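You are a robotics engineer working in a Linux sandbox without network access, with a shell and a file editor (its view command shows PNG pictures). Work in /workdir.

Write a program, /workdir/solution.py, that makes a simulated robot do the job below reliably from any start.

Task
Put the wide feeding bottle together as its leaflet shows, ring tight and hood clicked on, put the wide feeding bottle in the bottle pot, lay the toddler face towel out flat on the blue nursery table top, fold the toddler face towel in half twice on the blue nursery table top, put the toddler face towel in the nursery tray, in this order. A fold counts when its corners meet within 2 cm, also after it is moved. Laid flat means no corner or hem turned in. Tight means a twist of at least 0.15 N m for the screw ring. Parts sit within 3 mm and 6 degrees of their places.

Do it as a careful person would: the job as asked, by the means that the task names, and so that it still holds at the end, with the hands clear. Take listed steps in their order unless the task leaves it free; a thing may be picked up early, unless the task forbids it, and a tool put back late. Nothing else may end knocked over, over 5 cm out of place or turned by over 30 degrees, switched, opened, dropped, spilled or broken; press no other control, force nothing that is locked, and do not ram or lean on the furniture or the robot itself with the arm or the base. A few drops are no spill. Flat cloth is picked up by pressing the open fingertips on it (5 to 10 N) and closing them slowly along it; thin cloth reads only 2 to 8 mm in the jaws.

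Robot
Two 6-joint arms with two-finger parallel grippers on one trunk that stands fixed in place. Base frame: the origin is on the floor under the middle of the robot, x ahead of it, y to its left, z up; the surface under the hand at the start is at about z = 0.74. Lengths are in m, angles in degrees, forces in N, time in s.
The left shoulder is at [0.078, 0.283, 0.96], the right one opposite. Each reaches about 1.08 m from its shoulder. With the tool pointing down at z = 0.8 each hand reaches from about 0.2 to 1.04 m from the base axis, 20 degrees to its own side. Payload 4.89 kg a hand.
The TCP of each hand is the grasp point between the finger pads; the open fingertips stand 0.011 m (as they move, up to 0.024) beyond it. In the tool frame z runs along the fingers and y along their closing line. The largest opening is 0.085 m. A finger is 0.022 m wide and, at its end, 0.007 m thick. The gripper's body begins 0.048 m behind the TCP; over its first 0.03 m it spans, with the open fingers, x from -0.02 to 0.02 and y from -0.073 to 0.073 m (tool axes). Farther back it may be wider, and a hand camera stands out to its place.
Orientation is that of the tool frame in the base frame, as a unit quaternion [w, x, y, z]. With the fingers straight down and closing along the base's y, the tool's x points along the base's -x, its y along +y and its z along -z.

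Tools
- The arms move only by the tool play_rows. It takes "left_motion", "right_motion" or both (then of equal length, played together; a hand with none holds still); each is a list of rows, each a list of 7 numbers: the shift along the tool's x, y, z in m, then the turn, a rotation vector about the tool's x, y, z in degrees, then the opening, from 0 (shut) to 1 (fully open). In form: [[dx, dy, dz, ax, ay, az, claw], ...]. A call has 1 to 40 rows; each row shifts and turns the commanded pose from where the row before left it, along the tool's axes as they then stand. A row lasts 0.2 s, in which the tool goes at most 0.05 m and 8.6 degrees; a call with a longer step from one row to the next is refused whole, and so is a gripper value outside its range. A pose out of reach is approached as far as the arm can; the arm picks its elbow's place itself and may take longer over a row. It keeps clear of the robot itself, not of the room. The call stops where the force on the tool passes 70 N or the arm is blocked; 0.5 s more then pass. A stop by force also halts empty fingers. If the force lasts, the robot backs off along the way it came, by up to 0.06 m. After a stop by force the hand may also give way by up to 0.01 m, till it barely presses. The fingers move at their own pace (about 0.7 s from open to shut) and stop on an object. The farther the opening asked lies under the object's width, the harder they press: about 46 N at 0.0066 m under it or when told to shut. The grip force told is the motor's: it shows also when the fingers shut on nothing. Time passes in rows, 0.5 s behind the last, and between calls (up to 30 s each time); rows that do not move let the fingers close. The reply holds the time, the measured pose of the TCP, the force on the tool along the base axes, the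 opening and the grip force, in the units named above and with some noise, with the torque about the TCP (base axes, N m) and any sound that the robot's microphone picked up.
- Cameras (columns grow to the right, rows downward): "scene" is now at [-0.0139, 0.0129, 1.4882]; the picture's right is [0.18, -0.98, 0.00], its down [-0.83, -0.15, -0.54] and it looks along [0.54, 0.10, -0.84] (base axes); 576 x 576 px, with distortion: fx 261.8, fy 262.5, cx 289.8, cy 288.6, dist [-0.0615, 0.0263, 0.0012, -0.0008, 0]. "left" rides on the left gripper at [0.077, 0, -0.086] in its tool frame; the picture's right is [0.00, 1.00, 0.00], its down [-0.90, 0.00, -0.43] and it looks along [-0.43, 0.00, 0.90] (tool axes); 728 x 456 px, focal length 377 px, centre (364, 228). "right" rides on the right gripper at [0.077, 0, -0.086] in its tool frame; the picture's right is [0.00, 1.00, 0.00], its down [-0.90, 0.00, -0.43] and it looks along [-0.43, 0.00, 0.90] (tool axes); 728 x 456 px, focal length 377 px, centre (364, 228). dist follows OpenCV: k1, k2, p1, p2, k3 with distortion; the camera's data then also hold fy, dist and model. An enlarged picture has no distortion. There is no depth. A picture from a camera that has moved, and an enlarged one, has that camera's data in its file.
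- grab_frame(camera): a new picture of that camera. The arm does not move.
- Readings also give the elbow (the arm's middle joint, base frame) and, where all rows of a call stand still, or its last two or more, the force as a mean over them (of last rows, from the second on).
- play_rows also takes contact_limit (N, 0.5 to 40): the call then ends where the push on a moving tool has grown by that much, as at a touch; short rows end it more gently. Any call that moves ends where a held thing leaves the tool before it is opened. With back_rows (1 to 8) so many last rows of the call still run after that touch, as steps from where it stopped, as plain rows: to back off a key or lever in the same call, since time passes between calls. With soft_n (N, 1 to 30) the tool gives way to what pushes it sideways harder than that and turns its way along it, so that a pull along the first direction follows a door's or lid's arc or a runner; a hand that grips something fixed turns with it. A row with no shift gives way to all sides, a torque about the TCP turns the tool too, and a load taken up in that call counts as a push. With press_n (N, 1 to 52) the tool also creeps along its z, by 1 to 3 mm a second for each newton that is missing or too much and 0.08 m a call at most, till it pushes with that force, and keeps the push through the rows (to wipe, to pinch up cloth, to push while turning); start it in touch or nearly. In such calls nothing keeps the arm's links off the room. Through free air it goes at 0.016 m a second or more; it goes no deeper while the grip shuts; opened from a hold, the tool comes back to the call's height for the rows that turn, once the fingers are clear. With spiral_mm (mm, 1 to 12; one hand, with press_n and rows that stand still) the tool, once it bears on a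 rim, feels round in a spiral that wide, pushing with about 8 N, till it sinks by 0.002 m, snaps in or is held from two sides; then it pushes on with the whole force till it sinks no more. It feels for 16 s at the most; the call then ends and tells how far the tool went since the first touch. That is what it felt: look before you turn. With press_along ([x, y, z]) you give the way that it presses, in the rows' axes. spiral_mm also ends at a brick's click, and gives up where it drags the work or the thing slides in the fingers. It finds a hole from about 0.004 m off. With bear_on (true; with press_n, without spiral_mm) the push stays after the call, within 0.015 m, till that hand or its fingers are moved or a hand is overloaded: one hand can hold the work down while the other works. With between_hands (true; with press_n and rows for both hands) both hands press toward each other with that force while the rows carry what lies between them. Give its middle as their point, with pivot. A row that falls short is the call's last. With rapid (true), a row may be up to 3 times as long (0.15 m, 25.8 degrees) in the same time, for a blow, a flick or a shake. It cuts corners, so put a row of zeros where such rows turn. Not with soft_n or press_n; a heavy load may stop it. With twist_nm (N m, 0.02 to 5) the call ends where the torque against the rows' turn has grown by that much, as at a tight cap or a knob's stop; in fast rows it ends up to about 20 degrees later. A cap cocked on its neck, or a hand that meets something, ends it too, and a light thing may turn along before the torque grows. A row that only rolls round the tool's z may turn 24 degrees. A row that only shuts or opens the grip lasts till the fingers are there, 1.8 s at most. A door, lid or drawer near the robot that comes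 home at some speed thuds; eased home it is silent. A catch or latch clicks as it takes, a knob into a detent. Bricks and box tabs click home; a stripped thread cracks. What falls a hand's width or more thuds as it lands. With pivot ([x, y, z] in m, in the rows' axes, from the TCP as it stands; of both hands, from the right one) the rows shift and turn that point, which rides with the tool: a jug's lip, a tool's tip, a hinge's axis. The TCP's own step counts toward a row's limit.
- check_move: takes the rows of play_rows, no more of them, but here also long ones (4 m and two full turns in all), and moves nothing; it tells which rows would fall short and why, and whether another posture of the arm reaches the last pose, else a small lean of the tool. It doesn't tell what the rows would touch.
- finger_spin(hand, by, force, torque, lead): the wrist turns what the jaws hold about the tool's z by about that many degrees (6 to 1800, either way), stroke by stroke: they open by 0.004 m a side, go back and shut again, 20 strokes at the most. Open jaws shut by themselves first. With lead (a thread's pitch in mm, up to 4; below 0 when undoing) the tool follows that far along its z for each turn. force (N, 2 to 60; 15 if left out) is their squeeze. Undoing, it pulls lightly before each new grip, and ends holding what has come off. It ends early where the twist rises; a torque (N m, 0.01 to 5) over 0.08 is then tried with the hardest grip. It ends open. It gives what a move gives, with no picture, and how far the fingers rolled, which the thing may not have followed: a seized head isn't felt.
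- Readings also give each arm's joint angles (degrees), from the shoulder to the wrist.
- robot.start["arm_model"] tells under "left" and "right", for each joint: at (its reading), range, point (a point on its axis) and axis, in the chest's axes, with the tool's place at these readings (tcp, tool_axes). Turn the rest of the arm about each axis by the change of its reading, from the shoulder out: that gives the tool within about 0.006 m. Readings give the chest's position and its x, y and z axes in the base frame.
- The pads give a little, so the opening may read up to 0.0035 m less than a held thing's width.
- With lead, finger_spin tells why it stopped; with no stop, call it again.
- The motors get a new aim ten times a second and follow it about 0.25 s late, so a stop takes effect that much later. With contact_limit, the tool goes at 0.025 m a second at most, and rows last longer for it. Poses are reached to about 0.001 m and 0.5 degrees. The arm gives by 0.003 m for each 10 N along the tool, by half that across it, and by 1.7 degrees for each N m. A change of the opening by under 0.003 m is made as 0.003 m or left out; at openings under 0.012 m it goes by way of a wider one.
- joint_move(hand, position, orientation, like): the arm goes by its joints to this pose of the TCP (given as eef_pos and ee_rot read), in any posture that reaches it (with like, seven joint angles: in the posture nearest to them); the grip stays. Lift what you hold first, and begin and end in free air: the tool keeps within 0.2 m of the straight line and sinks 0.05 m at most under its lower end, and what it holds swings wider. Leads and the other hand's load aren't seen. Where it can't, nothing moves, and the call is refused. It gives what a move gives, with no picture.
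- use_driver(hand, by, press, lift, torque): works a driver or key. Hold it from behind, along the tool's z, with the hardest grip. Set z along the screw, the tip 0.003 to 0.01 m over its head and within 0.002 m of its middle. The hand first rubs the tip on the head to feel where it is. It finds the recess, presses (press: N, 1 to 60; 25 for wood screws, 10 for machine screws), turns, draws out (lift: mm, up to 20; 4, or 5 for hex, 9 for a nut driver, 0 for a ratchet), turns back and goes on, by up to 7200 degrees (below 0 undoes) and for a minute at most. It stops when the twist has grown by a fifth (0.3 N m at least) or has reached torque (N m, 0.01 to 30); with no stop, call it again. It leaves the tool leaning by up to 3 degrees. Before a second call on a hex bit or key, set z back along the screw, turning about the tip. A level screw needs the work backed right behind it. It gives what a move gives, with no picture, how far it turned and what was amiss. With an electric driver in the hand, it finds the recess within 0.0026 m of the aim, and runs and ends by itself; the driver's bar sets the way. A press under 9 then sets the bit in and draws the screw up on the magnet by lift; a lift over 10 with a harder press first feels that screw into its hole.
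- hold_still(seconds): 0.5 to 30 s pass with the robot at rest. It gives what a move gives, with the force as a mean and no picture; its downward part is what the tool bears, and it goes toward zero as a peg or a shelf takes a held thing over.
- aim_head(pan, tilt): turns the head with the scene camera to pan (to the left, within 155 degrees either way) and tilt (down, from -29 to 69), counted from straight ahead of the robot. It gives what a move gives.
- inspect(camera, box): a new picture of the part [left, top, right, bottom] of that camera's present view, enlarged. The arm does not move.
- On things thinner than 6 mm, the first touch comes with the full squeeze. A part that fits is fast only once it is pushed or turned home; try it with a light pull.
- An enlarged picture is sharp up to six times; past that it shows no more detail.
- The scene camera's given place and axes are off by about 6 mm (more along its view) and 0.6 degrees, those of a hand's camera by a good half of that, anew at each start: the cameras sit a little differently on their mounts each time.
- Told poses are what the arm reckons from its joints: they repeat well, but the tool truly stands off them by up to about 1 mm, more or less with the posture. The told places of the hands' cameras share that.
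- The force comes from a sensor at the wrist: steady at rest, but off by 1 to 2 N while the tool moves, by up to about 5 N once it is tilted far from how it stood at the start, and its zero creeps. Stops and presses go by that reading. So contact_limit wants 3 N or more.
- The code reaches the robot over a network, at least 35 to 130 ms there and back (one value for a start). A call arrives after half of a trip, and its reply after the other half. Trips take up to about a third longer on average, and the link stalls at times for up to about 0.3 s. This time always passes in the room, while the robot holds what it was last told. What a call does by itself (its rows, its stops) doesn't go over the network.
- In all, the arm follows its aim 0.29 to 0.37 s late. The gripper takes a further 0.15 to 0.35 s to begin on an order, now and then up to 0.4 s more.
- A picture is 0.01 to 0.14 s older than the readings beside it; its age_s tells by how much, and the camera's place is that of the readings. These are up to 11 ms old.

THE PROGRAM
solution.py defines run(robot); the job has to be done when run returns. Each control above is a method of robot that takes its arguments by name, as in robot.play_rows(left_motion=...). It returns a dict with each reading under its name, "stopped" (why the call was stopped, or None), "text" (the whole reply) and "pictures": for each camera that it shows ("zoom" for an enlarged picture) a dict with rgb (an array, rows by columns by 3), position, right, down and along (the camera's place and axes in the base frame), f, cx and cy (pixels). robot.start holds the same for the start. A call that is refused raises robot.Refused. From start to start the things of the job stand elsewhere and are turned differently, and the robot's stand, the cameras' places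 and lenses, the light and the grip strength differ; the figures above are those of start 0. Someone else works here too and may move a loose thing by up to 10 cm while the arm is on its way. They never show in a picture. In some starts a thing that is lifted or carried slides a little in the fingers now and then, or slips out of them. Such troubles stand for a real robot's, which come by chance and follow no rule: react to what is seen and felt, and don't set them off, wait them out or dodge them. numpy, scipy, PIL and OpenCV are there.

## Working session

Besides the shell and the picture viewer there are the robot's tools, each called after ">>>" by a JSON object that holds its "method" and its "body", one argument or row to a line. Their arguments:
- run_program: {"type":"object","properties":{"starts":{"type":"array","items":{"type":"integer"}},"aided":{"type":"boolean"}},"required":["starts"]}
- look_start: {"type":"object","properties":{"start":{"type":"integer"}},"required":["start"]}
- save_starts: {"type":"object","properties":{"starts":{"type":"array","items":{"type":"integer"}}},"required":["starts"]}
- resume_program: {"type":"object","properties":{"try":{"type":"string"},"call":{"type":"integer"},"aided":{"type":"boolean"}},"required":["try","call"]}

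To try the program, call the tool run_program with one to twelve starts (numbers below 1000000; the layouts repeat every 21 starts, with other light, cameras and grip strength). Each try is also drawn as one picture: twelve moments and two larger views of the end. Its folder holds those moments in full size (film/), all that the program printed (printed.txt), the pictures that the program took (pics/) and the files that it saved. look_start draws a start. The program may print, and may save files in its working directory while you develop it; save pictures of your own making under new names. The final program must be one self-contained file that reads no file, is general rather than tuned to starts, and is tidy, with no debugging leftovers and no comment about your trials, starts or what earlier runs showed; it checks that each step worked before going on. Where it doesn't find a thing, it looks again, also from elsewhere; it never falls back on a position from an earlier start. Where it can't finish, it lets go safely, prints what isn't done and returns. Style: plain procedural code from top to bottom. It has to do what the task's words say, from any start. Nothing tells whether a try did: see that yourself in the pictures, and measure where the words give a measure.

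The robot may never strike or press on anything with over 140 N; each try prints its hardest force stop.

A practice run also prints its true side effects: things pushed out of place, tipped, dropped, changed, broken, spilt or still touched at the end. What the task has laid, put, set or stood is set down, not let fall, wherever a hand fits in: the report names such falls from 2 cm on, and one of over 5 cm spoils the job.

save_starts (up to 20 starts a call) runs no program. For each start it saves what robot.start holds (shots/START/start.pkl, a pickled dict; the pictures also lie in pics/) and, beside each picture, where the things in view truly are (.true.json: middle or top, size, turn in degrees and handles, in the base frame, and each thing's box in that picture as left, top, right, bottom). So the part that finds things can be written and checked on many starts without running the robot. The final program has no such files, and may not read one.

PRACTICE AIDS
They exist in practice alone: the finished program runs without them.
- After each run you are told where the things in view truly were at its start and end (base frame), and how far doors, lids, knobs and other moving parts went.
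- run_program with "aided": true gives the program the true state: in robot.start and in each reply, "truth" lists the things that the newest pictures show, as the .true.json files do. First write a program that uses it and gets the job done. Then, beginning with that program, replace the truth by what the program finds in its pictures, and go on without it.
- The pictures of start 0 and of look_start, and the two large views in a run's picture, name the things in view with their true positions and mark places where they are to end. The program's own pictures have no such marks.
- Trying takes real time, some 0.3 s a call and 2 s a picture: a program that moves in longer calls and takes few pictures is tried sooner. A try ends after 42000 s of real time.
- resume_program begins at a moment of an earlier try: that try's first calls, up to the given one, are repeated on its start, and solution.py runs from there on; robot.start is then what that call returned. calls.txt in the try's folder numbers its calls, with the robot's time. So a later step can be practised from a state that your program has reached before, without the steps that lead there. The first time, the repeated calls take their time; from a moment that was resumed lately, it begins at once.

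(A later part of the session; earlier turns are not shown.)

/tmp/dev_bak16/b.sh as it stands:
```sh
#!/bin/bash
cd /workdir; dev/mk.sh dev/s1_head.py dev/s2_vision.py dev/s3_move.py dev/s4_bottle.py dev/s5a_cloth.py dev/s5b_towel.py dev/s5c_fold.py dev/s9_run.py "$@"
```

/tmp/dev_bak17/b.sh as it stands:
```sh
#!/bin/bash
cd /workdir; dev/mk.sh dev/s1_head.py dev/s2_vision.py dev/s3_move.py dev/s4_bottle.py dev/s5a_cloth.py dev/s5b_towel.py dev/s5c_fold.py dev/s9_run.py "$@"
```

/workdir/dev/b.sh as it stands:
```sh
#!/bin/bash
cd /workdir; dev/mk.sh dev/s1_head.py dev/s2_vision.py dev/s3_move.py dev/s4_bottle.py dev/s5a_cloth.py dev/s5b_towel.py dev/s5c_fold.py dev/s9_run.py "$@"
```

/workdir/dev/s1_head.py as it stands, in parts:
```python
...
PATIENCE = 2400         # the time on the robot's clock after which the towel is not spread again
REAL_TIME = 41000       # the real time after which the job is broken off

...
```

```bash
cd /workdir && grep -n "time\b\|CAP" dev/dbg.py | head -20; ls runs | sed 's/_start.*//' | sort | uniq -c | awk '$1>=6' | tr '\n' ';'; echo; ls runs | tail -12; for d in runs/042*; do echo $d $(stat -c '%y' $d/printed.txt | cut -c12-19) $(ls -tr --time-style=full-iso -l $d/pics | sed -n 2p | awk '{print $7}'); done; ls runs/042*116*; head -5 runs/042*116*/printed.txt; head -5 runs/042*116*/calls.txt
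```

```text
4:import pickle as _pk, time as _tm, sys as _sys, traceback as _tb
6:_T0=_tm.time(); CAP=10800
23:            if _tm.time()-_T0>CAP: raise RuntimeError('wall cap')
38:            elif 'time' in r:
42:                log(f"#{s.n} {r['time']:.0f}s {w}",*[f"{h[0].upper()}({_r(r[h+'_eef_pos'])}) o{r[h+'_opening']*1000:.1f} F({_r(r[h+'_contact_force'],1)})"+(f" T({_r(r[h+'_wrist_torque'],100)})" if o else '') for h in hs],o or '',st,*ex)
94:    log('END wall',round(_tm.time()-_T0))
      9 007;     12 008;      6 009;      6 013;      8 020;      6 026;      6 028;      8 038;      6 039;      8 040;      8 042;
041_start0
041_start12
041_start6
041_start9
042_start108
042_start110
042_start112
042_start113
042_start116
042_start119
042_start121
042_start123
runs/042_start108 14:01:05 00:00:00.000000000
runs/042_start110 14:00:48 00:00:00.000000000
runs/042_start112 11:00:45 00:00:00.000000000
runs/042_start113 14:00:59 00:00:00.000000000
runs/042_start116 11:00:45 00:00:00.000000000
runs/042_start119 11:02:02 00:00:00.000000000
runs/042_start121 11:02:04 00:00:00.000000000
runs/042_start123 14:00:49 00:00:00.000000000
002_s_begin_experiment.jpg
002_s_begin_experiment.pkl
003_s_survey_begin.jpg
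003_s_survey_begin.pkl
005_r_glance_close_on.jpg
005_r_glance_close_on.pkl
008_r_close_on_stand_bottle_clear.jpg
008_r_close_on_stand_bottle_clear.pkl
015_r_glance_close_on.jpg
015_r_glance_close_on.pkl
018_r_close_on_fetch.jpg
018_r_close_on_fetch.pkl
023_r_glance_close_on.jpg
023_r_glance_close_on.pkl
026_r_close_on_fetch.jpg
026_r_close_on_fetch.pkl
030_r_bring_over_bottle_mount_sleeve.jpg
030_r_bring_over_bottle_mount_sleeve.pkl
035_r_seen_on_bottle_mount_sleeve.jpg
035_r_seen_on_bottle_mount_sleeve.pkl
036_r_seen_on_bottle_mount_sleeve.jpg
036_r_seen_on_bottle_mount_sleeve.pkl
038_r_glance_close_on.jpg
038_r_glance_close_on.pkl
041_r_close_on_fetch.jpg
041_r_close_on_fetch.pkl
046_r_glance_close_on.jpg
046_r_glance_close_on.pkl
049_r_close_on_fetch.jpg
049_r_close_on_fetch.pkl
053_r_bring_over_bottle_mount_on_neck.jpg
053_r_bring_over_bottle_mount_on_neck.pkl
057_r_seen_on_bottle_mount_on_neck.jpg
057_r_seen_on_bottle_mount_on_neck.pkl
059_r_glance_close_on.jpg
059_r_glance_close_on.pkl
062_r_close_on_fetch.jpg
062_r_close_on_fetch.pkl
066_r_bring_over_bottle_mount_on_neck.jpg
066_r_bring_over_bottle_mount_on_neck.pkl
070_r_seen_on_bottle_mount_on_neck.jpg
070_r_seen_on_bottle_mount_on_neck.pkl
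072_r_glance_close_on.jpg
072_r_glance_close_on.pkl
075_r_close_on_fetch.jpg
075_r_close_on_fetch.pkl
081_r_glance_close_on.jpg
081_r_glance_close_on.pkl
084_r_close_on_fetch.jpg
084_r_close_on_fetch.pkl
089_r_bring_over_bottle_start_ring.jpg
089_r_bring_over_bottle_start_ring.pkl
094_r_start_ring_experiment.jpg
094_r_start_ring_experiment.pkl
096_r_start_ring_experiment.jpg
096_r_start_ring_experiment.pkl
109_r_seen_on_bottle_tighten_ring.jpg
109_r_seen_on_bottle_tighten_ring.pkl
111_r_glance_close_on.jpg
111_r_glance_close_on.pkl
114_r_close_on_fetch.jpg
114_r_close_on_fetch.pkl
118_r_bring_over_bottle_mount_hood.jpg
118_r_bring_over_bottle_mount_hood.pkl
124_r_glance_put_in_pot.jpg
124_r_glance_put_in_pot.pkl
127_r_put_in_pot_experiment.jpg
127_r_put_in_pot_experiment.pkl
132_s_look_at_towel_spread_towel.jpg
132_s_look_at_towel_spread_towel.pkl
133_s_look_at_towel_spread_towel.jpg
133_s_look_at_towel_spread_towel.pkl
134_s_look_at_towel_pinch_middle.jpg
134_s_look_at_towel_pinch_middle.pkl
135_s_look_at_towel_pinch_middle.jpg
135_s_look_at_towel_pinch_middle.pkl
138_l_pinch_middle_take_up.jpg
138_l_pinch_middle_take_up.pkl
147_r_take_lowest_tip_take_lowest_tip.jpg
147_r_take_lowest_tip_take_lowest_tip.pkl
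149_r_take_lowest_tip_take_lowest_tip.jpg
149_r_take_lowest_tip_take_lowest_tip.pkl
151_r_take_lowest_tip_take_lowest_tip.jpg
151_r_take_lowest_tip_take_lowest_tip.pkl
153_r_take_lowest_tip_take_lowest_tip.jpg
153_r_take_lowest_tip_take_lowest_tip.pkl
160_l_take_lowest_tip_take_lowest_tip.jpg
160_l_take_lowest_tip_take_lowest_tip.pkl
162_l_take_lowest_tip_take_lowest_tip.jpg
162_l_take_lowest_tip_take_lowest_tip.pkl
164_l_take_lowest_tip_take_lowest_tip.jpg
164_l_take_lowest_tip_take_lowest_tip.pkl
166_l_take_lowest_tip_take_lowest_tip.jpg
166_l_take_lowest_tip_take_lowest_tip.pkl
171_s_take_long_hem_spread_towel.jpg
171_s_take_long_hem_spread_towel.pkl
175_l_corner_below_pinch_corners.jpg
175_l_corner_below_pinch_corners.pkl
181_s_pinch_pinch_corners.jpg
181_s_pinch_pinch_corners.pkl
185_s_draw_taut_lay_flat.jpg
185_s_draw_taut_lay_flat.pkl
186_s_lay_flat_spread_towel.jpg
186_s_lay_flat_spread_towel.pkl
191_s_draw_taut_lay_flat.jpg
191_s_draw_taut_lay_flat.pkl
192_s_lay_flat_spread_towel.jpg
192_s_lay_flat_spread_towel.pkl
197_s_draw_taut_lay_flat.jpg
197_s_draw_taut_lay_flat.pkl
198_s_lay_flat_spread_towel.jpg
198_s_lay_flat_spread_towel.pkl
204_l_take_lowest_tip_take_lowest_tip.jpg
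204_l_take_lowest_tip_take_lowest_tip.pkl
206_l_take_lowest_tip_take_lowest_tip.jpg
206_l_take_lowest_tip_take_lowest_tip.pkl
208_l_take_lowest_tip_take_lowest_tip.jpg
208_l_take_lowest_tip_take_lowest_tip.pkl
210_l_take_lowest_tip_take_lowest_tip.jpg
210_l_take_lowest_tip_take_lowest_tip.pkl
217_r_take_lowest_tip_take_lowest_tip.jpg
217_r_take_lowest_tip_take_lowest_tip.pkl
219_r_take_lowest_tip_take_lowest_tip.jpg
219_r_take_lowest_tip_take_lowest_tip.pkl
221_r_take_lowest_tip_take_lowest_tip.jpg
221_r_take_lowest_tip_take_lowest_tip.pkl
223_r_take_lowest_tip_take_lowest_tip.jpg
223_r_take_lowest_tip_take_lowest_tip.pkl
228_s_take_long_hem_spread_towel.jpg
228_s_take_long_hem_spread_towel.pkl
232_l_corner_below_pinch_corners.jpg
232_l_corner_below_pinch_corners.pkl
238_s_pinch_pinch_corners.jpg
238_s_pinch_pinch_corners.pkl
242_s_draw_taut_lay_flat.jpg
242_s_draw_taut_lay_flat.pkl
243_s_lay_flat_spread_towel.jpg
243_s_lay_flat_spread_towel.pkl
247_s_look_at_towel_spread_towel.jpg
247_s_look_at_towel_spread_towel.pkl
248_s_look_at_towel_spread_towel.jpg
248_s_look_at_towel_spread_towel.pkl
251_l_corner_below_fold_lengthwise.jpg
251_l_corner_below_fold_lengthwise.pkl
252_r_corner_below_fold_lengthwise.jpg
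252_r_corner_below_fold_lengthwise.pkl
257_s_pinch_fold_lengthwise.jpg
257_s_pinch_fold_lengthwise.pkl
259_l_fold_gauge_swing_over.jpg
259_l_fold_gauge_swing_over.pkl
260_r_fold_gauge_swing_over.jpg
260_r_fold_gauge_swing_over.pkl
262_l_fold_gauge_swing_over.jpg
262_l_fold_gauge_swing_over.pkl
263_r_fold_gauge_swing_over.jpg
263_r_fold_gauge_swing_over.pkl
265_l_fold_gauge_swing_over.jpg
265_l_fold_gauge_swing_over.pkl
266_r_fold_gauge_swing_over.jpg
266_r_fold_gauge_swing_over.pkl
268_l_fold_gauge_swing_over.jpg
268_l_fold_gauge_swing_over.pkl
269_r_fold_gauge_swing_over.jpg
269_r_fold_gauge_swing_over.pkl
272_s_let_go_fold_lengthwise.jpg
272_s_let_go_fold_lengthwise.pkl
274_l_stacked_corners__genexpr>.jpg
274_l_stacked_corners__genexpr>.pkl
275_r_stacked_corners__genexpr>.jpg
275_r_stacked_corners__genexpr>.pkl
277_s_look_at_towel_spread_towel.jpg
277_s_look_at_towel_spread_towel.pkl
278_s_look_at_towel_spread_towel.jpg
278_s_look_at_towel_spread_towel.pkl
281_r_corner_below_pinch_corners.jpg
281_r_corner_below_pinch_corners.pkl
287_s_pinch_pinch_corners.jpg
287_s_pinch_pinch_corners.pkl
291_l_take_lowest_tip_take_lowest_tip.jpg
291_l_take_lowest_tip_take_lowest_tip.pkl
293_l_take_lowest_tip_take_lowest_tip.jpg
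293_l_take_lowest_tip_take_lowest_tip.pkl
295_l_take_lowest_tip_take_lowest_tip.jpg
295_l_take_lowest_tip_take_lowest_tip.pkl
297_l_take_lowest_tip_take_lowest_tip.jpg
297_l_take_lowest_tip_take_lowest_tip.pkl
304_r_take_lowest_tip_take_lowest_tip.jpg
304_r_take_lowest_tip_take_lowest_tip.pkl
306_r_take_lowest_tip_take_lowest_tip.jpg
306_r_take_lowest_tip_take_lowest_tip.pkl
308_r_take_lowest_tip_take_lowest_tip.jpg
308_r_take_lowest_tip_take_lowest_tip.pkl
310_r_take_lowest_tip_take_lowest_tip.jpg
310_r_take_lowest_tip_take_lowest_tip.pkl
315_s_take_long_hem_spread_towel.jpg
315_s_take_long_hem_spread_towel.pkl
319_r_corner_below_pinch_corners.jpg
319_r_corner_below_pinch_corners.pkl
325_s_pinch_pinch_corners.jpg
325_s_pinch_pinch_corners.pkl
329_s_draw_taut_lay_flat.jpg
329_s_draw_taut_lay_flat.pkl
330_s_lay_flat_spread_towel.jpg
330_s_lay_flat_spread_towel.pkl
334_s_look_at_towel_spread_towel.jpg
334_s_look_at_towel_spread_towel.pkl
335_s_look_at_towel_spread_towel.jpg
335_s_look_at_towel_spread_towel.pkl
338_l_corner_below_pinch_corners.jpg
338_l_corner_below_pinch_corners.pkl
339_r_corner_below_pinch_corners.jpg
339_r_corner_below_pinch_corners.pkl
345_s_pinch_pinch_corners.jpg
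345_s_pinch_pinch_corners.pkl
349_s_draw_taut_lay_flat.jpg
349_s_draw_taut_lay_flat.pkl
350_s_lay_flat_spread_towel.jpg
350_s_lay_flat_spread_towel.pkl
354_s_look_at_towel_spread_towel.jpg
354_s_look_at_towel_spread_towel.pkl
355_s_look_at_towel_spread_towel.jpg
355_s_look_at_towel_spread_towel.pkl
358_l_corner_below_fold_lengthwise.jpg
358_l_corner_below_fold_lengthwise.pkl
359_r_corner_below_fold_lengthwise.jpg
359_r_corner_below_fold_lengthwise.pkl
364_s_pinch_fold_lengthwise.jpg
364_s_pinch_fold_lengthwise.pkl
365_s_let_go_fold_lengthwise.jpg
365_s_let_go_fold_lengthwise.pkl
368_s_look_at_towel_spread_towel.jpg
368_s_look_at_towel_spread_towel.pkl
369_s_look_at_towel_spread_towel.jpg
369_s_look_at_towel_spread_towel.pkl
372_l_corner_below_fold_lengthwise.jpg
372_l_corner_below_fold_lengthwise.pkl
373_r_corner_below_fold_lengthwise.jpg
373_r_corner_below_fold_lengthwise.pkl
378_s_pinch_fold_lengthwise.jpg
378_s_pinch_fold_lengthwise.pkl
379_s_let_go_fold_lengthwise.jpg
379_s_let_go_fold_lengthwise.pkl
382_s_look_at_towel_spread_towel.jpg
382_s_look_at_towel_spread_towel.pkl
383_s_look_at_towel_spread_towel.jpg
383_s_look_at_towel_spread_towel.pkl
386_l_corner_below_pinch_corners.jpg
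386_l_corner_below_pinch_corners.pkl
387_r_corner_below_pinch_corners.jpg
387_r_corner_below_pinch_corners.pkl
393_s_pinch_pinch_corners.jpg
393_s_pinch_pinch_corners.pkl
397_s_draw_taut_lay_flat.jpg
397_s_draw_taut_lay_flat.pkl
398_s_lay_flat_spread_towel.jpg
398_s_lay_flat_spread_towel.pkl
402_s_look_at_towel_spread_towel.jpg
402_s_look_at_towel_spread_towel.pkl
403_s_look_at_towel_spread_towel.jpg
403_s_look_at_towel_spread_towel.pkl
406_l_corner_below_fold_lengthwise.jpg
406_l_corner_below_fold_lengthwise.pkl
407_r_corner_below_fold_lengthwise.jpg
407_r_corner_below_fold_lengthwise.pkl
412_s_pinch_fold_lengthwise.jpg
412_s_pinch_fold_lengthwise.pkl
414_l_fold_gauge_swing_over.jpg
414_l_fold_gauge_swing_over.pkl
415_r_fold_gauge_swing_over.jpg
415_r_fold_gauge_swing_over.pkl
417_l_fold_gauge_swing_over.jpg
417_l_fold_gauge_swing_over.pkl
418_r_fold_gauge_swing_over.jpg
418_r_fold_gauge_swing_over.pkl
420_l_fold_gauge_swing_over.jpg
420_l_fold_gauge_swing_over.pkl
421_r_fold_gauge_swing_over.jpg
421_r_fold_gauge_swing_over.pkl
423_l_fold_gauge_swing_over.jpg
423_l_fold_gauge_swing_over.pkl
424_r_fold_gauge_swing_over.jpg
424_r_fold_gauge_swing_over.pkl
426_l_fold_gauge_swing_over.jpg
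426_l_fold_gauge_swing_over.pkl
427_r_fold_gauge_swing_over.jpg
427_r_fold_gauge_swing_over.pkl
429_l_fold_gauge_swing_over.jpg
429_l_fold_gauge_swing_over.pkl
430_r_fold_gauge_swing_over.jpg
430_r_fold_gauge_swing_over.pkl
433_s_let_go_fold_lengthwise.jpg
433_s_let_go_fold_lengthwise.pkl
435_l_stacked_corners__genexpr>.jpg
435_l_stacked_corners__genexpr>.pkl
436_r_stacked_corners__genexpr>.jpg
436_r_stacked_corners__genexpr>.pkl
438_s_look_at_towel_folded_box.jpg
438_s_look_at_towel_folded_box.pkl
439_s_look_at_towel_folded_box.jpg
439_s_look_at_towel_folded_box.pkl
442_l_corner_below_fold_across.jpg
442_l_corner_below_fold_across.pkl
448_s_pinch_fold_across.jpg
448_s_pinch_fold_across.pkl
450_l_fold_gauge_swing_over.jpg
450_l_fold_gauge_swing_over.pkl
452_l_fold_gauge_swing_over.jpg
452_l_fold_gauge_swing_over.pkl
454_l_fold_gauge_swing_over.jpg
454_l_fold_gauge_swing_over.pkl
457_s_let_go_fold_across.jpg
457_s_let_go_fold_across.pkl
459_l_stacked_corners_fold_across.jpg
459_l_stacked_corners_fold_across.pkl
461_s_look_at_towel_folded_box.jpg
461_s_look_at_towel_folded_box.pkl
462_s_look_at_towel_folded_box.jpg
462_s_look_at_towel_folded_box.pkl
470_s_pinch_grip_folded.jpg
470_s_pinch_grip_folded.pkl
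473_s_let_go_lay_folded.jpg
473_s_let_go_lay_folded.pkl
476_s_look_at_towel_folded_box.jpg
476_s_look_at_towel_folded_box.pkl
477_s_look_at_towel_folded_box.jpg
477_s_look_at_towel_folded_box.pkl
479_r_stacked_corners_put_in_tray.jpg
479_r_stacked_corners_put_in_tray.pkl
481_r_glance_return_pot.jpg
481_r_glance_return_pot.pkl
489_r_glance_return_pot.jpg
489_r_glance_return_pot.pkl
491_s_experiment.jpg
491_s_experiment.pkl
calls.txt
film
film.png
log.txt
pics
printed.txt
solution.py
1 1.8 s play_rows
2 1.9 s grab_frame
3 3.1 s inspect
4 5.6 s play_rows
5 5.7 s grab_frame
```

```bash
cd /workdir && for d in runs/008* runs/007*; do echo $d first $(find $d -maxdepth 1 -type f -printf '%TT\n' | sort | head -1 | cut -c1-8) last $(find $d -maxdepth 1 -type f -printf '%TT\n' | sort | tail -1 | cut -c1-8) n $(ls $d | wc -l) second $(find $d -maxdepth 1 -type f -printf '%TT\n' | sort | sed -n 4p | cut -c1-8); done; df -h /workdir | tail -1; date -d '18:36' +%s
```

```text
runs/008_start0 first 00:00:00 last 19:32:22 n 93 second 19:14:20
runs/008_start10 first 00:00:00 last 20:06:13 n 81 second 19:13:11
runs/008_start12 first 00:00:00 last 19:50:49 n 57 second 19:14:04
runs/008_start13 first 00:00:00 last 20:28:26 n 125 second 19:13:10
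runs/008_start16 first 00:00:00 last 19:55:00 n 61 second 19:14:07
runs/008_start17 first 00:00:00 last 20:07:53 n 85 second 19:14:07
runs/008_start18 first 00:00:00 last 19:51:03 n 57 second 19:13:11
runs/008_start19 first 00:00:00 last 19:59:15 n 87 second 19:13:11
runs/008_start2 first 00:00:00 last 20:14:53 n 113 second 19:14:06
runs/008_start20 first 00:00:00 last 19:47:53 n 57 second 19:13:11
runs/008_start3 first 00:00:00 last 19:29:54 n 97 second 19:14:09
runs/008_start6 first 00:00:00 last 19:29:28 n 93 second 19:13:10
runs/007_start0 first 00:00:00 last 18:44:05 n 65 second 18:35:52
runs/007_start12 first 00:00:00 last 18:45:59 n 71 second 18:35:50
runs/007_start13 first 00:00:00 last 18:46:37 n 27 second 18:34:36
runs/007_start15 first 00:00:00 last 18:46:47 n 27 second 18:34:36
runs/007_start16 first 00:00:00 last 18:49:49 n 27 second 18:34:37
runs/007_start2 first 00:00:00 last 18:45:19 n 27 second 18:34:38
runs/007_start3 first 00:00:00 last 18:50:04 n 65 second 18:34:37
runs/007_start6 first 00:00:00 last 18:44:47 n 69 second 18:34:37
runs/007_start8 first 00:00:00 last 18:45:42 n 27 second 18:35:53
/dev/vda        252G   16G   66G  20% /
1798640222
```

```bash
cd /workdir && cp solution.py /workdir/dev/final_41000.py && sed -i 's/^REAL_TIME = 41000/REAL_TIME = 15100/' dev/s1_head.py && dev/b.sh && diff solution.py dev/final_41000.py; python3 -c "import ast;ast.parse(open('/workdir/solution.py').read())"
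```

```text
70c70
< REAL_TIME = 15100       # the real time after which the job is broken off
---
> REAL_TIME = 41000       # the real time after which the job is broken off
```

>>> {"method": "run_program", "body": {
  "starts": [126,127,128,130,132,135,136,138,139,141,143,145],
  "aided": false
}}

```text
start 126: the program ran to its end; ended at 1647 s after 1012 calls; force stops 0; side effects: none; picture: runs/043_start126/film.png
truly, at the start (base frame, m): wide feeding bottle middle [0.593, -0.027, 0.792], turned 84.0 degrees; grip sleeve middle [0.658, 0.096, 0.756], turned 127.0 degrees; air vent middle [0.541, 0.263, 0.75], turned -76.0 degrees; amber teat middle [0.475, 0.199, 0.76], turned 114.0 degrees; screw ring middle [0.519, 0.11, 0.751], turned -159.0 degrees; teat hood middle [0.421, -0.03, 0.766], turned 76.0 degrees; bottle pot top [0.368, -0.138, 0.744], turned -108.0 degrees; toddler face towel middle [0.53, 0.475, 0.767], its own corners [[0.61, 0.503, 0.776], [0.62, 0.433, 0.747], [0.601, 0.451, 0.76], [0.464, 0.573, 0.747]], 26% lying open; blue nursery table top top [0.655, 0.15, 0.74], turned -90.0 degrees; nursery tray top [0.592, -0.212, 0.744], turned -98.0 degrees; nursery tray middle [0.592, -0.212, 0.757], turned -98.0 degrees; bottle pot middle [0.368, -0.138, 0.77], turned -108.0 degrees; bottle leaflet middle [0.854, 0.161, 0.873], turned -97.0 degrees; small towel basket middle [0.531, 0.512, 0.762], turned -113.0 degrees
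truly, at the end (base frame, m): wide feeding bottle middle [0.322, -0.197, 0.796], turned 87.0 degrees; grip sleeve middle [0.323, -0.197, 0.771], turned 129.0 degrees; screw ring middle [0.322, -0.197, 0.849], turned -163.0 degrees; teat hood middle [0.322, -0.197, 0.875], turned -11.0 degrees; bottle pot top [0.322, -0.193, 0.744], turned -100.0 degrees; toddler face towel middle [0.541, 0.149, 0.744], its own corners [[0.679, 0.295, 0.744], [0.431, 0.331, 0.745], [0.404, -0.004, 0.743], [0.656, -0.026, 0.743]], 97% lying open; blue nursery table top top [0.655, 0.15, 0.74], turned -90.0 degrees; nursery tray top [0.592, -0.212, 0.744], turned -98.0 degrees; small towel basket middle [0.531, 0.512, 0.762], turned -113.0 degrees
The corners lie 0.9 cm apart after the first fold.
The corners lie 3.3 cm apart after the second fold.
The corners lie 1.9 cm apart after the first fold.
The corners lie 2.0 cm apart after the second fold.
The corners lie 1.4 cm apart after the first fold.
The corners lie 1.7 cm apart after the second fold.
The corners lie 2.5 cm apart in the tray.
The corners lie 1.5 cm apart after the first fold.
The corners lie 1.9 cm apart after the second fold.
The corners lie 2.3 cm apart in the tray.
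Stopped: the time is up. Not done: spreading, folding and traying the towel; sliding the pot back.

start 127: the program ran to its end; ended at 1070 s after 616 calls; force stops 0; side effects: none; picture: runs/043_start127/film.png
truly, at the start (base frame, m): wide feeding bottle middle [0.489, 0.093, 0.792], turned 76.0 degrees; grip sleeve middle [0.626, 0.142, 0.756], turned -25.0 degrees; air vent middle [0.569, 0.227, 0.75], turned -62.0 degrees; amber teat middle [0.733, 0.19, 0.76], turned -52.0 degrees; screw ring middle [0.614, -0.062, 0.751], turned -107.0 degrees; teat hood middle [0.722, 0.048, 0.766], turned 111.0 degrees; bottle pot top [0.479, -0.108, 0.744], turned -80.0 degrees; toddler face towel middle [0.628, 0.425, 0.766], its own corners [[0.71, 0.454, 0.776], [0.72, 0.382, 0.749], [0.7, 0.405, 0.76], [0.561, 0.525, 0.747]], 26% lying open; blue nursery table top top [0.755, 0.1, 0.74], turned -90.0 degrees; nursery tray top [0.69, -0.267, 0.744], turned -79.0 degrees; bottle pot middle [0.479, -0.108, 0.77], turned -80.0 degrees; small towel basket middle [0.653, 0.452, 0.762], turned -91.0 degrees; nursery tray middle [0.69, -0.267, 0.757], turned -79.0 degrees
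truly, at the end (base frame, m): wide feeding bottle middle [0.48, -0.112, 0.796], turned 86.0 degrees; grip sleeve middle [0.48, -0.112, 0.771], turned -23.0 degrees; screw ring middle [0.48, -0.112, 0.849], turned 157.0 degrees; teat hood middle [0.48, -0.112, 0.875], turned 12.0 degrees; bottle pot top [0.477, -0.112, 0.744], turned -67.0 degrees; toddler face towel middle [0.685, -0.267, 0.756], its own corners [[0.654, -0.363, 0.759], [0.645, -0.347, 0.778], [0.639, -0.359, 0.747], [0.641, -0.365, 0.753]], 27% lying open; blue nursery table top top [0.755, 0.1, 0.74], turned -90.0 degrees; nursery tray top [0.69, -0.267, 0.744], turned -79.0 degrees; small towel basket middle [0.653, 0.452, 0.762], turned -91.0 degrees
The corners lie 1.4 cm apart after the first fold.
The corners lie 1.4 cm apart after the second fold.
The corners lie 2.3 cm apart in the tray.
The corners lie 1.6 cm apart after the first fold.
The corners lie 3.9 cm apart after the second fold.
The corners lie 1.3 cm apart after the first fold.
The corners lie 1.4 cm apart after the second fold.
The corners lie 1.8 cm apart in the tray.

start 128: the program ran to its end; ended at 1701 s after 1012 calls; force stops 0; side effects: none; picture: runs/043_start128/film.png
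truly, at the start (base frame, m): wide feeding bottle middle [0.646, 0.046, 0.792], turned -44.0 degrees; grip sleeve middle [0.506, 0.075, 0.756], turned -85.0 degrees; air vent middle [0.402, 0.088, 0.75], turned 92.0 degrees; amber teat middle [0.693, 0.165, 0.76], turned 177.0 degrees; screw ring middle [0.544, -0.103, 0.751], turned -147.0 degrees; teat hood middle [0.642, -0.125, 0.766], turned -94.0 degrees; bottle pot top [0.499, -0.339, 0.744], turned -77.0 degrees; toddler face towel middle [0.579, 0.373, 0.765], its own corners [[0.657, 0.414, 0.788], [0.653, 0.334, 0.76], [0.655, 0.362, 0.758], [0.515, 0.474, 0.748]], 28% lying open; blue nursery table top top [0.705, 0.05, 0.74], turned -90.0 degrees; nursery tray top [0.712, -0.334, 0.744], turned -96.0 degrees; bottle pot middle [0.499, -0.339, 0.77], turned -77.0 degrees; nursery tray middle [0.712, -0.334, 0.757], turned -96.0 degrees; small towel basket middle [0.562, 0.406, 0.762], turned -119.0 degrees
truly, at the end (base frame, m): wide feeding bottle middle [0.497, -0.338, 0.796], turned 69.0 degrees; grip sleeve middle [0.497, -0.338, 0.771], turned 35.0 degrees; screw ring middle [0.497, -0.338, 0.849], turned -14.0 degrees; teat hood middle [0.497, -0.338, 0.875], turned 57.0 degrees; bottle pot top [0.499, -0.339, 0.744], turned -77.0 degrees; toddler face towel middle [0.72, -0.33, 0.757], its own corners [[0.64, -0.401, 0.753], [0.655, -0.398, 0.747], [0.647, -0.391, 0.766], [0.65, -0.411, 0.757]], 27% lying open; blue nursery table top top [0.705, 0.05, 0.74], turned -90.0 degrees; nursery tray top [0.712, -0.334, 0.744], turned -96.0 degrees; small towel basket middle [0.562, 0.406, 0.762], turned -119.0 degrees; bottle pot middle [0.499, -0.339, 0.77], turned -77.0 degrees; nursery tray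 middle [0.712, -0.334, 0.757], turned -96.0 degrees
The corners lie 1.8 cm apart after the first fold.
The corners lie 1.8 cm apart after the second fold.
The corners lie 2.9 cm apart in the tray.
The corners lie 1.4 cm apart after the first fold.
The corners lie 2.1 cm apart after the second fold.
The corners lie 2.4 cm apart after the first fold.
The corners lie 1.7 cm apart after the first fold.
The corners lie 2.2 cm apart after the second fold.
The corners lie 1.4 cm apart after the first fold.
The corners lie 1.8 cm apart after the second fold.
The corners lie 2.1 cm apart in the tray.
Not done well: the corners of the folded towel lie 2.1 cm apart.

start 130: the program ran to its end; ended at 1737 s after 1072 calls; force stops 0; side effects: none; picture: runs/043_start130/film.png
truly, at the start (base frame, m): wide feeding bottle middle [0.639, 0.11, 0.792], turned -15.0 degrees; grip sleeve middle [0.539, -0.026, 0.756], turned 35.0 degrees; air vent middle [0.58, 0.186, 0.75], turned -144.0 degrees; amber teat middle [0.774, 0.07, 0.76], turned 114.0 degrees; screw ring middle [0.643, -0.003, 0.751], turned 153.0 degrees; teat hood middle [0.757, -0.114, 0.766], turned -74.0 degrees; toddler face towel middle [0.629, 0.373, 0.765], its own corners [[0.711, 0.403, 0.776], [0.72, 0.332, 0.748], [0.703, 0.354, 0.759], [0.563, 0.454, 0.777]], 28% lying open; blue nursery table top top [0.755, 0.05, 0.74], turned -90.0 degrees; nursery tray top [0.689, -0.291, 0.744], turned -91.0 degrees; bottle pot middle [0.465, -0.193, 0.77], turned -113.0 degrees; nursery tray middle [0.689, -0.291, 0.757], turned -91.0 degrees; small towel basket middle [0.622, 0.36, 0.762], turned -81.0 degrees
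truly, at the end (base frame, m): wide feeding bottle middle [0.428, -0.323, 0.796], turned -5.0 degrees; grip sleeve middle [0.428, -0.322, 0.771], turned 44.0 degrees; screw ring middle [0.428, -0.323, 0.849], turned 150.0 degrees; teat hood middle [0.428, -0.323, 0.875], turned -167.0 degrees; toddler face towel middle [0.591, -0.101, 0.762], its own corners [[0.548, -0.034, 0.764], [0.56, -0.037, 0.771], [0.54, -0.03, 0.743], [0.622, -0.099, 0.743]], 21% lying open; blue nursery table top top [0.755, 0.05, 0.74], turned -90.0 degrees; nursery tray top [0.689, -0.291, 0.744], turned -91.0 degrees; bottle pot middle [0.428, -0.32, 0.77], turned -116.0 degrees; small towel basket middle [0.622, 0.36, 0.762], turned -81.0 degrees
The corners lie 1.1 cm apart after the first fold.
The corners lie 1.8 cm apart after the second fold.
The corners lie 2.6 cm apart in the tray.
The corners lie 1.5 cm apart after the first fold.
The corners lie 1.5 cm apart after the second fold.
The corners lie 2.2 cm apart in the tray.
The corners lie 2.2 cm apart after the first fold.
The corners lie 3.3 cm apart after the first fold.
The corners lie 1.5 cm apart after the first fold.
The corners lie 4.0 cm apart after the second fold.
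Stopped: the time is up. Not done: spreading, folding and traying the towel; sliding the pot back.

start 132: the program ran to its end; ended at 1554 s after 881 calls; force stops 0; side effects: none; picture: runs/043_start132/film.png
truly, at the start (base frame, m): wide feeding bottle middle [0.609, 0.069, 0.792], turned 103.0 degrees; grip sleeve middle [0.435, 0.153, 0.756], turned -90.0 degrees; air vent middle [0.571, 0.185, 0.75], turned 9.0 degrees; amber teat middle [0.512, -0.062, 0.76], turned -162.0 degrees; screw ring middle [0.354, 0.049, 0.751], turned -8.0 degrees; teat hood middle [0.494, 0.069, 0.766], turned 174.0 degrees; bottle pot top [0.369, -0.248, 0.744], turned -110.0 degrees; toddler face towel middle [0.529, 0.426, 0.767], its own corners [[0.611, 0.455, 0.776], [0.62, 0.383, 0.747], [0.602, 0.406, 0.762], [0.461, 0.524, 0.747]], 26% lying open; blue nursery table top top [0.655, 0.1, 0.74], turned -90.0 degrees; nursery tray top [0.583, -0.267, 0.744], turned -88.0 degrees; nursery tray middle [0.583, -0.267, 0.757], turned -88.0 degrees; bottle pot middle [0.369, -0.248, 0.77], turned -110.0 degrees; small towel basket middle [0.539, 0.457, 0.762], turned -93.0 degrees; bottle leaflet middle [0.848, 0.052, 0.873], turned -83.0 degrees
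truly, at the end (base frame, m): wide feeding bottle middle [0.369, -0.248, 0.796], turned 116.0 degrees; grip sleeve middle [0.369, -0.248, 0.771], turned -3.0 degrees; screw ring middle [0.369, -0.248, 0.849], turned -13.0 degrees; teat hood middle [0.369, -0.248, 0.875], turned 81.0 degrees; bottle pot top [0.369, -0.248, 0.744], turned -110.0 degrees; toddler face towel middle [0.515, 0.209, 0.766], its own corners [[0.489, 0.3, 0.743], [0.56, 0.251, 0.748], [0.508, 0.178, 0.743], [0.432, 0.246, 0.745]], 22% lying open; blue nursery table top top [0.655, 0.1, 0.74], turned -90.0 degrees; nursery tray top [0.583, -0.267, 0.744], turned -88.0 degrees; small towel basket middle [0.539, 0.457, 0.762], turned -93.0 degrees; bottle pot middle [0.369, -0.248, 0.77], turned -110.0 degrees; nursery tray middle [0.583, -0.267, 0.757], turned -88.0 degrees
The corners lie 1.3 cm apart after the first fold.
The corners lie 1.5 cm apart after the second fold.
The corners lie 2.5 cm apart in the tray.
The corners lie 2.0 cm apart after the first fold.
Stopped: the time is up. Not done: spreading, folding and traying the towel.

start 135: the program ran to its end; ended at 1748 s after 1006 calls; force stops 0; side effects: none; picture: runs/043_start135/film.png
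truly, at the start (base frame, m): wide feeding bottle middle [0.691, -0.013, 0.792], turned 44.0 degrees; grip sleeve middle [0.457, 0.244, 0.756], turned -104.0 degrees; air vent middle [0.654, 0.157, 0.75], turned -111.0 degrees; amber teat middle [0.397, -0.01, 0.76], turned 16.0 degrees; screw ring middle [0.574, 0.181, 0.751], turned -174.0 degrees; teat hood middle [0.571, -0.018, 0.766], turned 88.0 degrees; bottle pot top [0.427, 0.091, 0.744], turned 123.0 degrees; toddler face towel middle [0.529, 0.474, 0.767], its own corners [[0.611, 0.504, 0.777], [0.617, 0.433, 0.749], [0.603, 0.452, 0.765], [0.46, 0.575, 0.747]], 27% lying open; blue nursery table top top [0.655, 0.15, 0.74], turned -90.0 degrees; nursery tray top [0.538, -0.214, 0.744], turned -74.0 degrees; small towel basket middle [0.554, 0.516, 0.762], turned -71.0 degrees; nursery tray middle [0.538, -0.214, 0.757], turned -74.0 degrees; bottle leaflet middle [0.855, 0.197, 0.873], turned -90.0 degrees; bottle pot middle [0.427, 0.091, 0.77], turned 123.0 degrees
truly, at the end (base frame, m): wide feeding bottle middle [0.328, -0.198, 0.796], turned -104.0 degrees; grip sleeve middle [0.328, -0.197, 0.771], turned 103.0 degrees; screw ring middle [0.328, -0.198, 0.849], turned 108.0 degrees; teat hood middle [0.328, -0.198, 0.875], turned -2.0 degrees; bottle pot top [0.33, -0.195, 0.744], turned 114.0 degrees; toddler face towel middle [0.583, -0.014, 0.765], its own corners [[0.613, 0.066, 0.746], [0.644, -0.071, 0.744], [0.532, 0.018, 0.778], [0.538, -0.052, 0.747]], 19% lying open; blue nursery table top top [0.655, 0.15, 0.74], turned -90.0 degrees; nursery tray top [0.538, -0.214, 0.744], turned -74.0 degrees; small towel basket middle [0.554, 0.516, 0.762], turned -71.0 degrees; nursery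 tray middle [0.538, -0.214, 0.757], turned -74.0 degrees
The corners lie 2.0 cm apart after the first fold.
The corners lie 2.1 cm apart after the first fold.
The corners lie 1.6 cm apart after the first fold.
The corners lie 1.9 cm apart after the second fold.
The corners lie 2.9 cm apart in the tray.
The corners lie 1.7 cm apart after the first fold.
The corners lie 3.3 cm apart after the second fold.
The corners lie 1.3 cm apart after the first fold.
The corners lie 1.8 cm apart after the second fold.
The corners lie 2.6 cm apart in the tray.
Stopped: the time is up. Not done: spreading, folding and traying the towel; sliding the pot back.

start 136: the program ran to its end; ended at 1696 s after 1042 calls; force stops 0; side effects: none; picture: runs/043_start136/film.png
truly, at the start (base frame, m): wide feeding bottle middle [0.656, -0.112, 0.792], turned -36.0 degrees; grip sleeve middle [0.52, 0.034, 0.756], turned 27.0 degrees; air vent middle [0.719, 0.075, 0.75], turned -171.0 degrees; amber teat middle [0.747, -0.076, 0.76], turned -148.0 degrees; screw ring middle [0.605, 0.132, 0.751], turned -178.0 degrees; teat hood middle [0.625, 0.048, 0.766], turned -12.0 degrees; bottle pot top [0.45, -0.262, 0.744], turned -92.0 degrees; toddler face towel middle [0.633, 0.335, 0.775], its own corners [[0.704, 0.365, 0.781], [0.727, 0.289, 0.747], [0.701, 0.313, 0.764], [0.578, 0.425, 0.769]], 23% lying open; blue nursery table top top [0.755, 0.0, 0.74], turned -90.0 degrees; nursery tray top [0.647, -0.371, 0.744], turned -85.0 degrees; bottle pot middle [0.45, -0.262, 0.77], turned -92.0 degrees; nursery tray middle [0.647, -0.371, 0.757], turned -85.0 degrees; small towel basket middle [0.693, 0.383, 0.762], turned -91.0 degrees
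truly, at the end (base frame, m): wide feeding bottle middle [0.426, -0.353, 0.796], turned -21.0 degrees; grip sleeve middle [0.426, -0.353, 0.771], turned 50.0 degrees; screw ring middle [0.426, -0.353, 0.849], turned -52.0 degrees; teat hood middle [0.426, -0.353, 0.875], turned -101.0 degrees; toddler face towel middle [0.615, -0.119, 0.763], its own corners [[0.552, -0.207, 0.743], [0.608, -0.164, 0.764], [0.57, -0.143, 0.744], [0.648, -0.053, 0.745]], 23% lying open; blue nursery table top top [0.755, 0.0, 0.74], turned -90.0 degrees; nursery tray top [0.647, -0.371, 0.744], turned -85.0 degrees; bottle pot middle [0.427, -0.349, 0.77], turned -81.0 degrees; nursery tray middle [0.647, -0.371, 0.757], turned -85.0 degrees; small towel basket middle [0.693, 0.383, 0.762], turned -91.0 degrees
The corners lie 1.7 cm apart after the first fold.
The corners lie 3.3 cm apart after the second fold.
The corners lie 1.1 cm apart after the first fold.
The corners lie 1.3 cm apart after the second fold.
The corners lie 2.6 cm apart in the tray.
The corners lie 1.2 cm apart after the first fold.
The corners lie 1.5 cm apart after the second fold.
The corners lie 2.6 cm apart in the tray.
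The corners lie 1.6 cm apart after the first fold.
The corners lie 2.4 cm apart after the second fold.
Stopped: the time is up. Not done: spreading, folding and traying the towel; sliding the pot back.

start 138: the program ran to its end; ended at 1765 s after 1035 calls; force stops 0; side effects: none; picture: runs/043_start138/film.png
truly, at the start (base frame, m): wide feeding bottle middle [0.636, 0.082, 0.792], turned 146.0 degrees; grip sleeve middle [0.377, 0.135, 0.756], turned -151.0 degrees; air vent middle [0.541, 0.054, 0.75], turned -79.0 degrees; amber teat middle [0.489, 0.176, 0.76], turned 0.0 degrees; screw ring middle [0.597, -0.063, 0.751], turned -86.0 degrees; teat hood middle [0.438, 0.039, 0.766], turned 151.0 degrees; toddler face towel middle [0.529, 0.372, 0.765], its own corners [[0.61, 0.403, 0.776], [0.62, 0.333, 0.748], [0.601, 0.355, 0.759], [0.465, 0.446, 0.782]], 28% lying open; blue nursery table top top [0.655, 0.05, 0.74], turned -90.0 degrees; nursery tray top [0.635, -0.308, 0.744], turned -68.0 degrees; small towel basket middle [0.53, 0.356, 0.762], turned -77.0 degrees; bottle pot middle [0.408, -0.268, 0.77], turned -104.0 degrees; nursery tray middle [0.635, -0.308, 0.757], turned -68.0 degrees; bottle leaflet middle [0.858, 0.074, 0.873], turned -78.0 degrees
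truly, at the end (base frame, m): wide feeding bottle middle [0.331, -0.347, 0.796], turned 158.0 degrees; grip sleeve middle [0.331, -0.346, 0.771], turned -135.0 degrees; screw ring middle [0.331, -0.347, 0.849], turned -78.0 degrees; teat hood middle [0.331, -0.347, 0.875], turned 59.0 degrees; bottle pot top [0.33, -0.343, 0.744], turned -93.0 degrees; toddler face towel middle [0.596, -0.02, 0.77], its own corners [[0.631, -0.007, 0.743], [0.598, 0.054, 0.752], [0.663, -0.035, 0.748], [0.615, 0.0, 0.743]], 19% lying open; blue nursery table top top [0.655, 0.05, 0.74], turned -90.0 degrees; nursery tray top [0.635, -0.308, 0.744], turned -68.0 degrees; small towel basket middle [0.53, 0.356, 0.762], turned -77.0 degrees; bottle pot middle [0.33, -0.343, 0.77], turned -93.0 degrees; nursery tray middle [0.635, -0.308, 0.757], turned -68.0 degrees
The corners lie 1.7 cm apart after the first fold.
The corners lie 2.2 cm apart after the second fold.
The corners lie 1.4 cm apart after the first fold.
The corners lie 2.0 cm apart after the second fold.
The corners lie 1.3 cm apart after the first fold.
The corners lie 1.7 cm apart after the second fold.
The corners lie 3.1 cm apart in the tray.
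The corners lie 2.3 cm apart after the first fold.
The corners lie 1.8 cm apart after the first fold.
The corners lie 3.6 cm apart after the second fold.
Stopped: the time is up. Not done: spreading, folding and traying the towel; sliding the pot back.

start 139: the program ran to its end; ended at 1737 s after 1000 calls; force stops 0; side effects: none; picture: runs/043_start139/film.png
truly, at the start (base frame, m): wide feeding bottle middle [0.59, 0.302, 0.792], turned -22.0 degrees; grip sleeve middle [0.383, 0.132, 0.756], turned -32.0 degrees; air vent middle [0.571, 0.199, 0.75], turned 162.0 degrees; amber teat middle [0.515, 0.082, 0.76], turned -68.0 degrees; screw ring middle [0.617, 0.083, 0.751], turned 99.0 degrees; teat hood middle [0.283, 0.066, 0.766], turned -74.0 degrees; bottle pot top [0.297, -0.122, 0.744], turned -78.0 degrees; toddler face towel middle [0.48, 0.478, 0.769], its own corners [[0.56, 0.504, 0.776], [0.57, 0.432, 0.748], [0.554, 0.455, 0.77], [0.408, 0.574, 0.747]], 25% lying open; blue nursery table top top [0.605, 0.15, 0.74], turned -90.0 degrees; nursery tray top [0.595, -0.189, 0.744], turned -79.0 degrees; small towel basket middle [0.482, 0.52, 0.762], turned -99.0 degrees; nursery tray middle [0.595, -0.189, 0.757], turned -79.0 degrees; bottle pot middle [0.297, -0.122, 0.77], turned -78.0 degrees
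truly, at the end (base frame, m): wide feeding bottle middle [0.27, -0.233, 0.796], turned -11.0 degrees; grip sleeve middle [0.269, -0.232, 0.771], turned -25.0 degrees; screw ring middle [0.27, -0.233, 0.849], turned 103.0 degrees; teat hood middle [0.27, -0.233, 0.875], turned -167.0 degrees; bottle pot top [0.269, -0.228, 0.744], turned -67.0 degrees; toddler face towel middle [0.517, 0.119, 0.743], its own corners [[0.678, -0.025, 0.75], [0.42, -0.068, 0.743], [0.363, 0.266, 0.75], [0.624, 0.302, 0.75]], 100% lying open; blue nursery table top top [0.605, 0.15, 0.74], turned -90.0 degrees; nursery tray top [0.588, -0.179, 0.744], turned -76.0 degrees; small towel basket middle [0.482, 0.52, 0.762], turned -99.0 degrees
The corners lie 1.1 cm apart after the first fold.
The corners lie 1.4 cm apart after the second fold.
The corners lie 2.1 cm apart in the tray.
The corners lie 1.2 cm apart after the first fold.
The corners lie 1.5 cm apart after the second fold.
The corners lie 2.5 cm apart in the tray.
The corners lie 1.5 cm apart after the first fold.
The corners lie 1.8 cm apart after the second fold.
The corners lie 2.4 cm apart in the tray.
The corners lie 3.4 cm apart after the first fold.
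Stopped: the time is up. Not done: spreading, folding and traying the towel; sliding the pot back.

start 141: the program ran to its end; ended at 1607 s after 893 calls; force stops 0; side effects: none; picture: runs/043_start141/film.png
truly, at the start (base frame, m): wide feeding bottle middle [0.427, 0.046, 0.792], turned 98.0 degrees; grip sleeve middle [0.71, 0.185, 0.756], turned -36.0 degrees; air vent middle [0.622, 0.129, 0.75], turned -121.0 degrees; amber teat middle [0.545, 0.011, 0.76], turned 124.0 degrees; screw ring middle [0.629, 0.003, 0.751], turned 110.0 degrees; teat hood middle [0.725, -0.02, 0.766], turned 66.0 degrees; bottle pot top [0.441, -0.247, 0.744], turned -63.0 degrees; toddler face towel middle [0.58, 0.422, 0.765], its own corners [[0.661, 0.452, 0.775], [0.67, 0.382, 0.749], [0.652, 0.403, 0.756], [0.5, 0.51, 0.766]], 27% lying open; blue nursery table top top [0.705, 0.1, 0.74], turned -90.0 degrees; nursery tray top [0.635, -0.233, 0.744], turned -88.0 degrees; bottle pot middle [0.441, -0.247, 0.77], turned -63.0 degrees; nursery tray middle [0.635, -0.233, 0.757], turned -88.0 degrees; small towel basket middle [0.617, 0.412, 0.762], turned -88.0 degrees
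truly, at the end (base frame, m): wide feeding bottle middle [0.44, -0.246, 0.796], turned -46.0 degrees; grip sleeve middle [0.44, -0.246, 0.771], turned 176.0 degrees; screw ring middle [0.44, -0.246, 0.849], turned 40.0 degrees; teat hood middle [0.44, -0.246, 0.875], turned -24.0 degrees; toddler face towel middle [0.448, 0.093, 0.749], its own corners [[0.417, 0.111, 0.76], [0.402, 0.135, 0.764], [0.385, -0.056, 0.743], [0.39, -0.062, 0.753]], 42% lying open; blue nursery table top top [0.705, 0.1, 0.74], turned -90.0 degrees; nursery tray top [0.635, -0.233, 0.744], turned -88.0 degrees; small towel basket middle [0.617, 0.412, 0.762], turned -88.0 degrees; bottle pot middle [0.441, -0.247, 0.77], turned -63.0 degrees
The corners lie 1.3 cm apart after the first fold.
The corners lie 1.8 cm apart after the second fold.
The corners lie 2.5 cm apart in the tray.
The corners lie 1.5 cm apart after the first fold.
The corners lie 2.4 cm apart after the second fold.
Stopped: the time is up. Not done: spreading, folding and traying the towel.

start 143: the program ran to its end; ended at 1740 s after 983 calls; force stops 0; side effects: none; picture: runs/043_start143/film.png
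truly, at the start (base frame, m): wide feeding bottle middle [0.683, -0.181, 0.792], turned -176.0 degrees; grip sleeve middle [0.563, -0.124, 0.756], turned 94.0 degrees; air vent middle [0.501, 0.009, 0.75], turned 168.0 degrees; amber teat middle [0.564, 0.017, 0.76], turned 119.0 degrees; screw ring middle [0.701, -0.039, 0.751], turned 0.0 degrees; teat hood middle [0.482, -0.107, 0.766], turned -65.0 degrees; bottle pot top [0.4, -0.273, 0.744], turned -101.0 degrees; toddler face towel middle [0.583, 0.276, 0.768], its own corners [[0.662, 0.306, 0.776], [0.671, 0.233, 0.75], [0.656, 0.257, 0.759], [0.541, 0.368, 0.75]], 25% lying open; blue nursery table top top [0.705, -0.05, 0.74], turned -90.0 degrees; nursery tray top [0.607, -0.371, 0.744], turned -93.0 degrees; nursery tray middle [0.607, -0.371, 0.757], turned -93.0 degrees; small towel basket middle [0.631, 0.296, 0.762], turned -114.0 degrees; bottle pot middle [0.4, -0.273, 0.77], turned -101.0 degrees
truly, at the end (base frame, m): wide feeding bottle middle [0.368, -0.402, 0.796], turned -153.0 degrees; grip sleeve middle [0.368, -0.402, 0.771], turned 172.0 degrees; screw ring middle [0.368, -0.402, 0.849], turned 15.0 degrees; teat hood middle [0.368, -0.402, 0.875], turned -155.0 degrees; toddler face towel middle [0.584, -0.02, 0.77], its own corners [[0.534, -0.056, 0.773], [0.522, -0.037, 0.792], [0.502, -0.05, 0.747], [0.549, -0.064, 0.743]], 16% lying open; blue nursery table top top [0.705, -0.05, 0.74], turned -90.0 degrees; nursery tray top [0.607, -0.371, 0.744], turned -93.0 degrees; bottle pot middle [0.369, -0.399, 0.77], turned -94.0 degrees; nursery tray middle [0.607, -0.371, 0.757], turned -93.0 degrees; small towel basket middle [0.631, 0.296, 0.762], turned -114.0 degrees
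The corners lie 1.7 cm apart after the first fold.
The corners lie 2.6 cm apart after the second fold.
The corners lie 2.9 cm apart after the first fold.
The corners lie 3.3 cm apart after the first fold.
The corners lie 2.3 cm apart after the first fold.
The corners lie 2.2 cm apart after the first fold.
Stopped: the time is up. Not done: spreading, folding and traying the towel; sliding the pot back.

start 145: the program ran to its end; ended at 1744 s after 984 calls; force stops 0; side effects: none; picture: runs/043_start145/film.png
truly, at the start (base frame, m): wide feeding bottle middle [0.547, 0.299, 0.792], turned -20.0 degrees; grip sleeve middle [0.599, 0.158, 0.756], turned -84.0 degrees; air vent middle [0.564, 0.079, 0.75], turned 48.0 degrees; amber teat middle [0.765, 0.089, 0.76], turned -26.0 degrees; screw ring middle [0.69, 0.078, 0.751], turned 35.0 degrees; teat hood middle [0.678, 0.198, 0.766], turned -180.0 degrees; toddler face towel middle [0.629, 0.479, 0.768], its own corners [[0.711, 0.506, 0.776], [0.714, 0.431, 0.747], [0.705, 0.462, 0.771], [0.566, 0.576, 0.747]], 26% lying open; blue nursery table top top [0.755, 0.15, 0.74], turned -90.0 degrees; nursery tray top [0.662, -0.163, 0.744], turned -107.0 degrees; small towel basket middle [0.62, 0.52, 0.762], turned -105.0 degrees; bottle pot middle [0.451, -0.137, 0.77], turned -79.0 degrees; nursery tray middle [0.662, -0.163, 0.757], turned -107.0 degrees
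truly, at the end (base frame, m): wide feeding bottle middle [0.45, -0.136, 0.796], turned -123.0 degrees; screw ring middle [0.45, -0.136, 0.849], turned -73.0 degrees; teat hood middle [0.45, -0.136, 0.875], turned 91.0 degrees; toddler face towel middle [0.589, -0.035, 0.764], its own corners [[0.534, -0.055, 0.783], [0.574, -0.085, 0.744], [0.597, 0.035, 0.743], [0.5, -0.048, 0.743]], 22% lying open; blue nursery table top top [0.755, 0.15, 0.74], turned -90.0 degrees; nursery tray top [0.759, 0.05, 0.744], turned -3.0 degrees; small towel basket middle [0.62, 0.52, 0.762], turned -105.0 degrees
The corners lie 1.6 cm apart after the first fold.
The corners lie 1.7 cm apart after the second fold.
The corners lie 2.1 cm apart in the tray.
The corners lie 1.6 cm apart after the first fold.
The corners lie 3.2 cm apart after the second fold.
The corners lie 1.8 cm apart after the first fold.
The corners lie 1.8 cm apart after the second fold.
The corners lie 2.2 cm apart in the tray.
Stopped: the time is up. Not done: spreading, folding and traying the towel.
```

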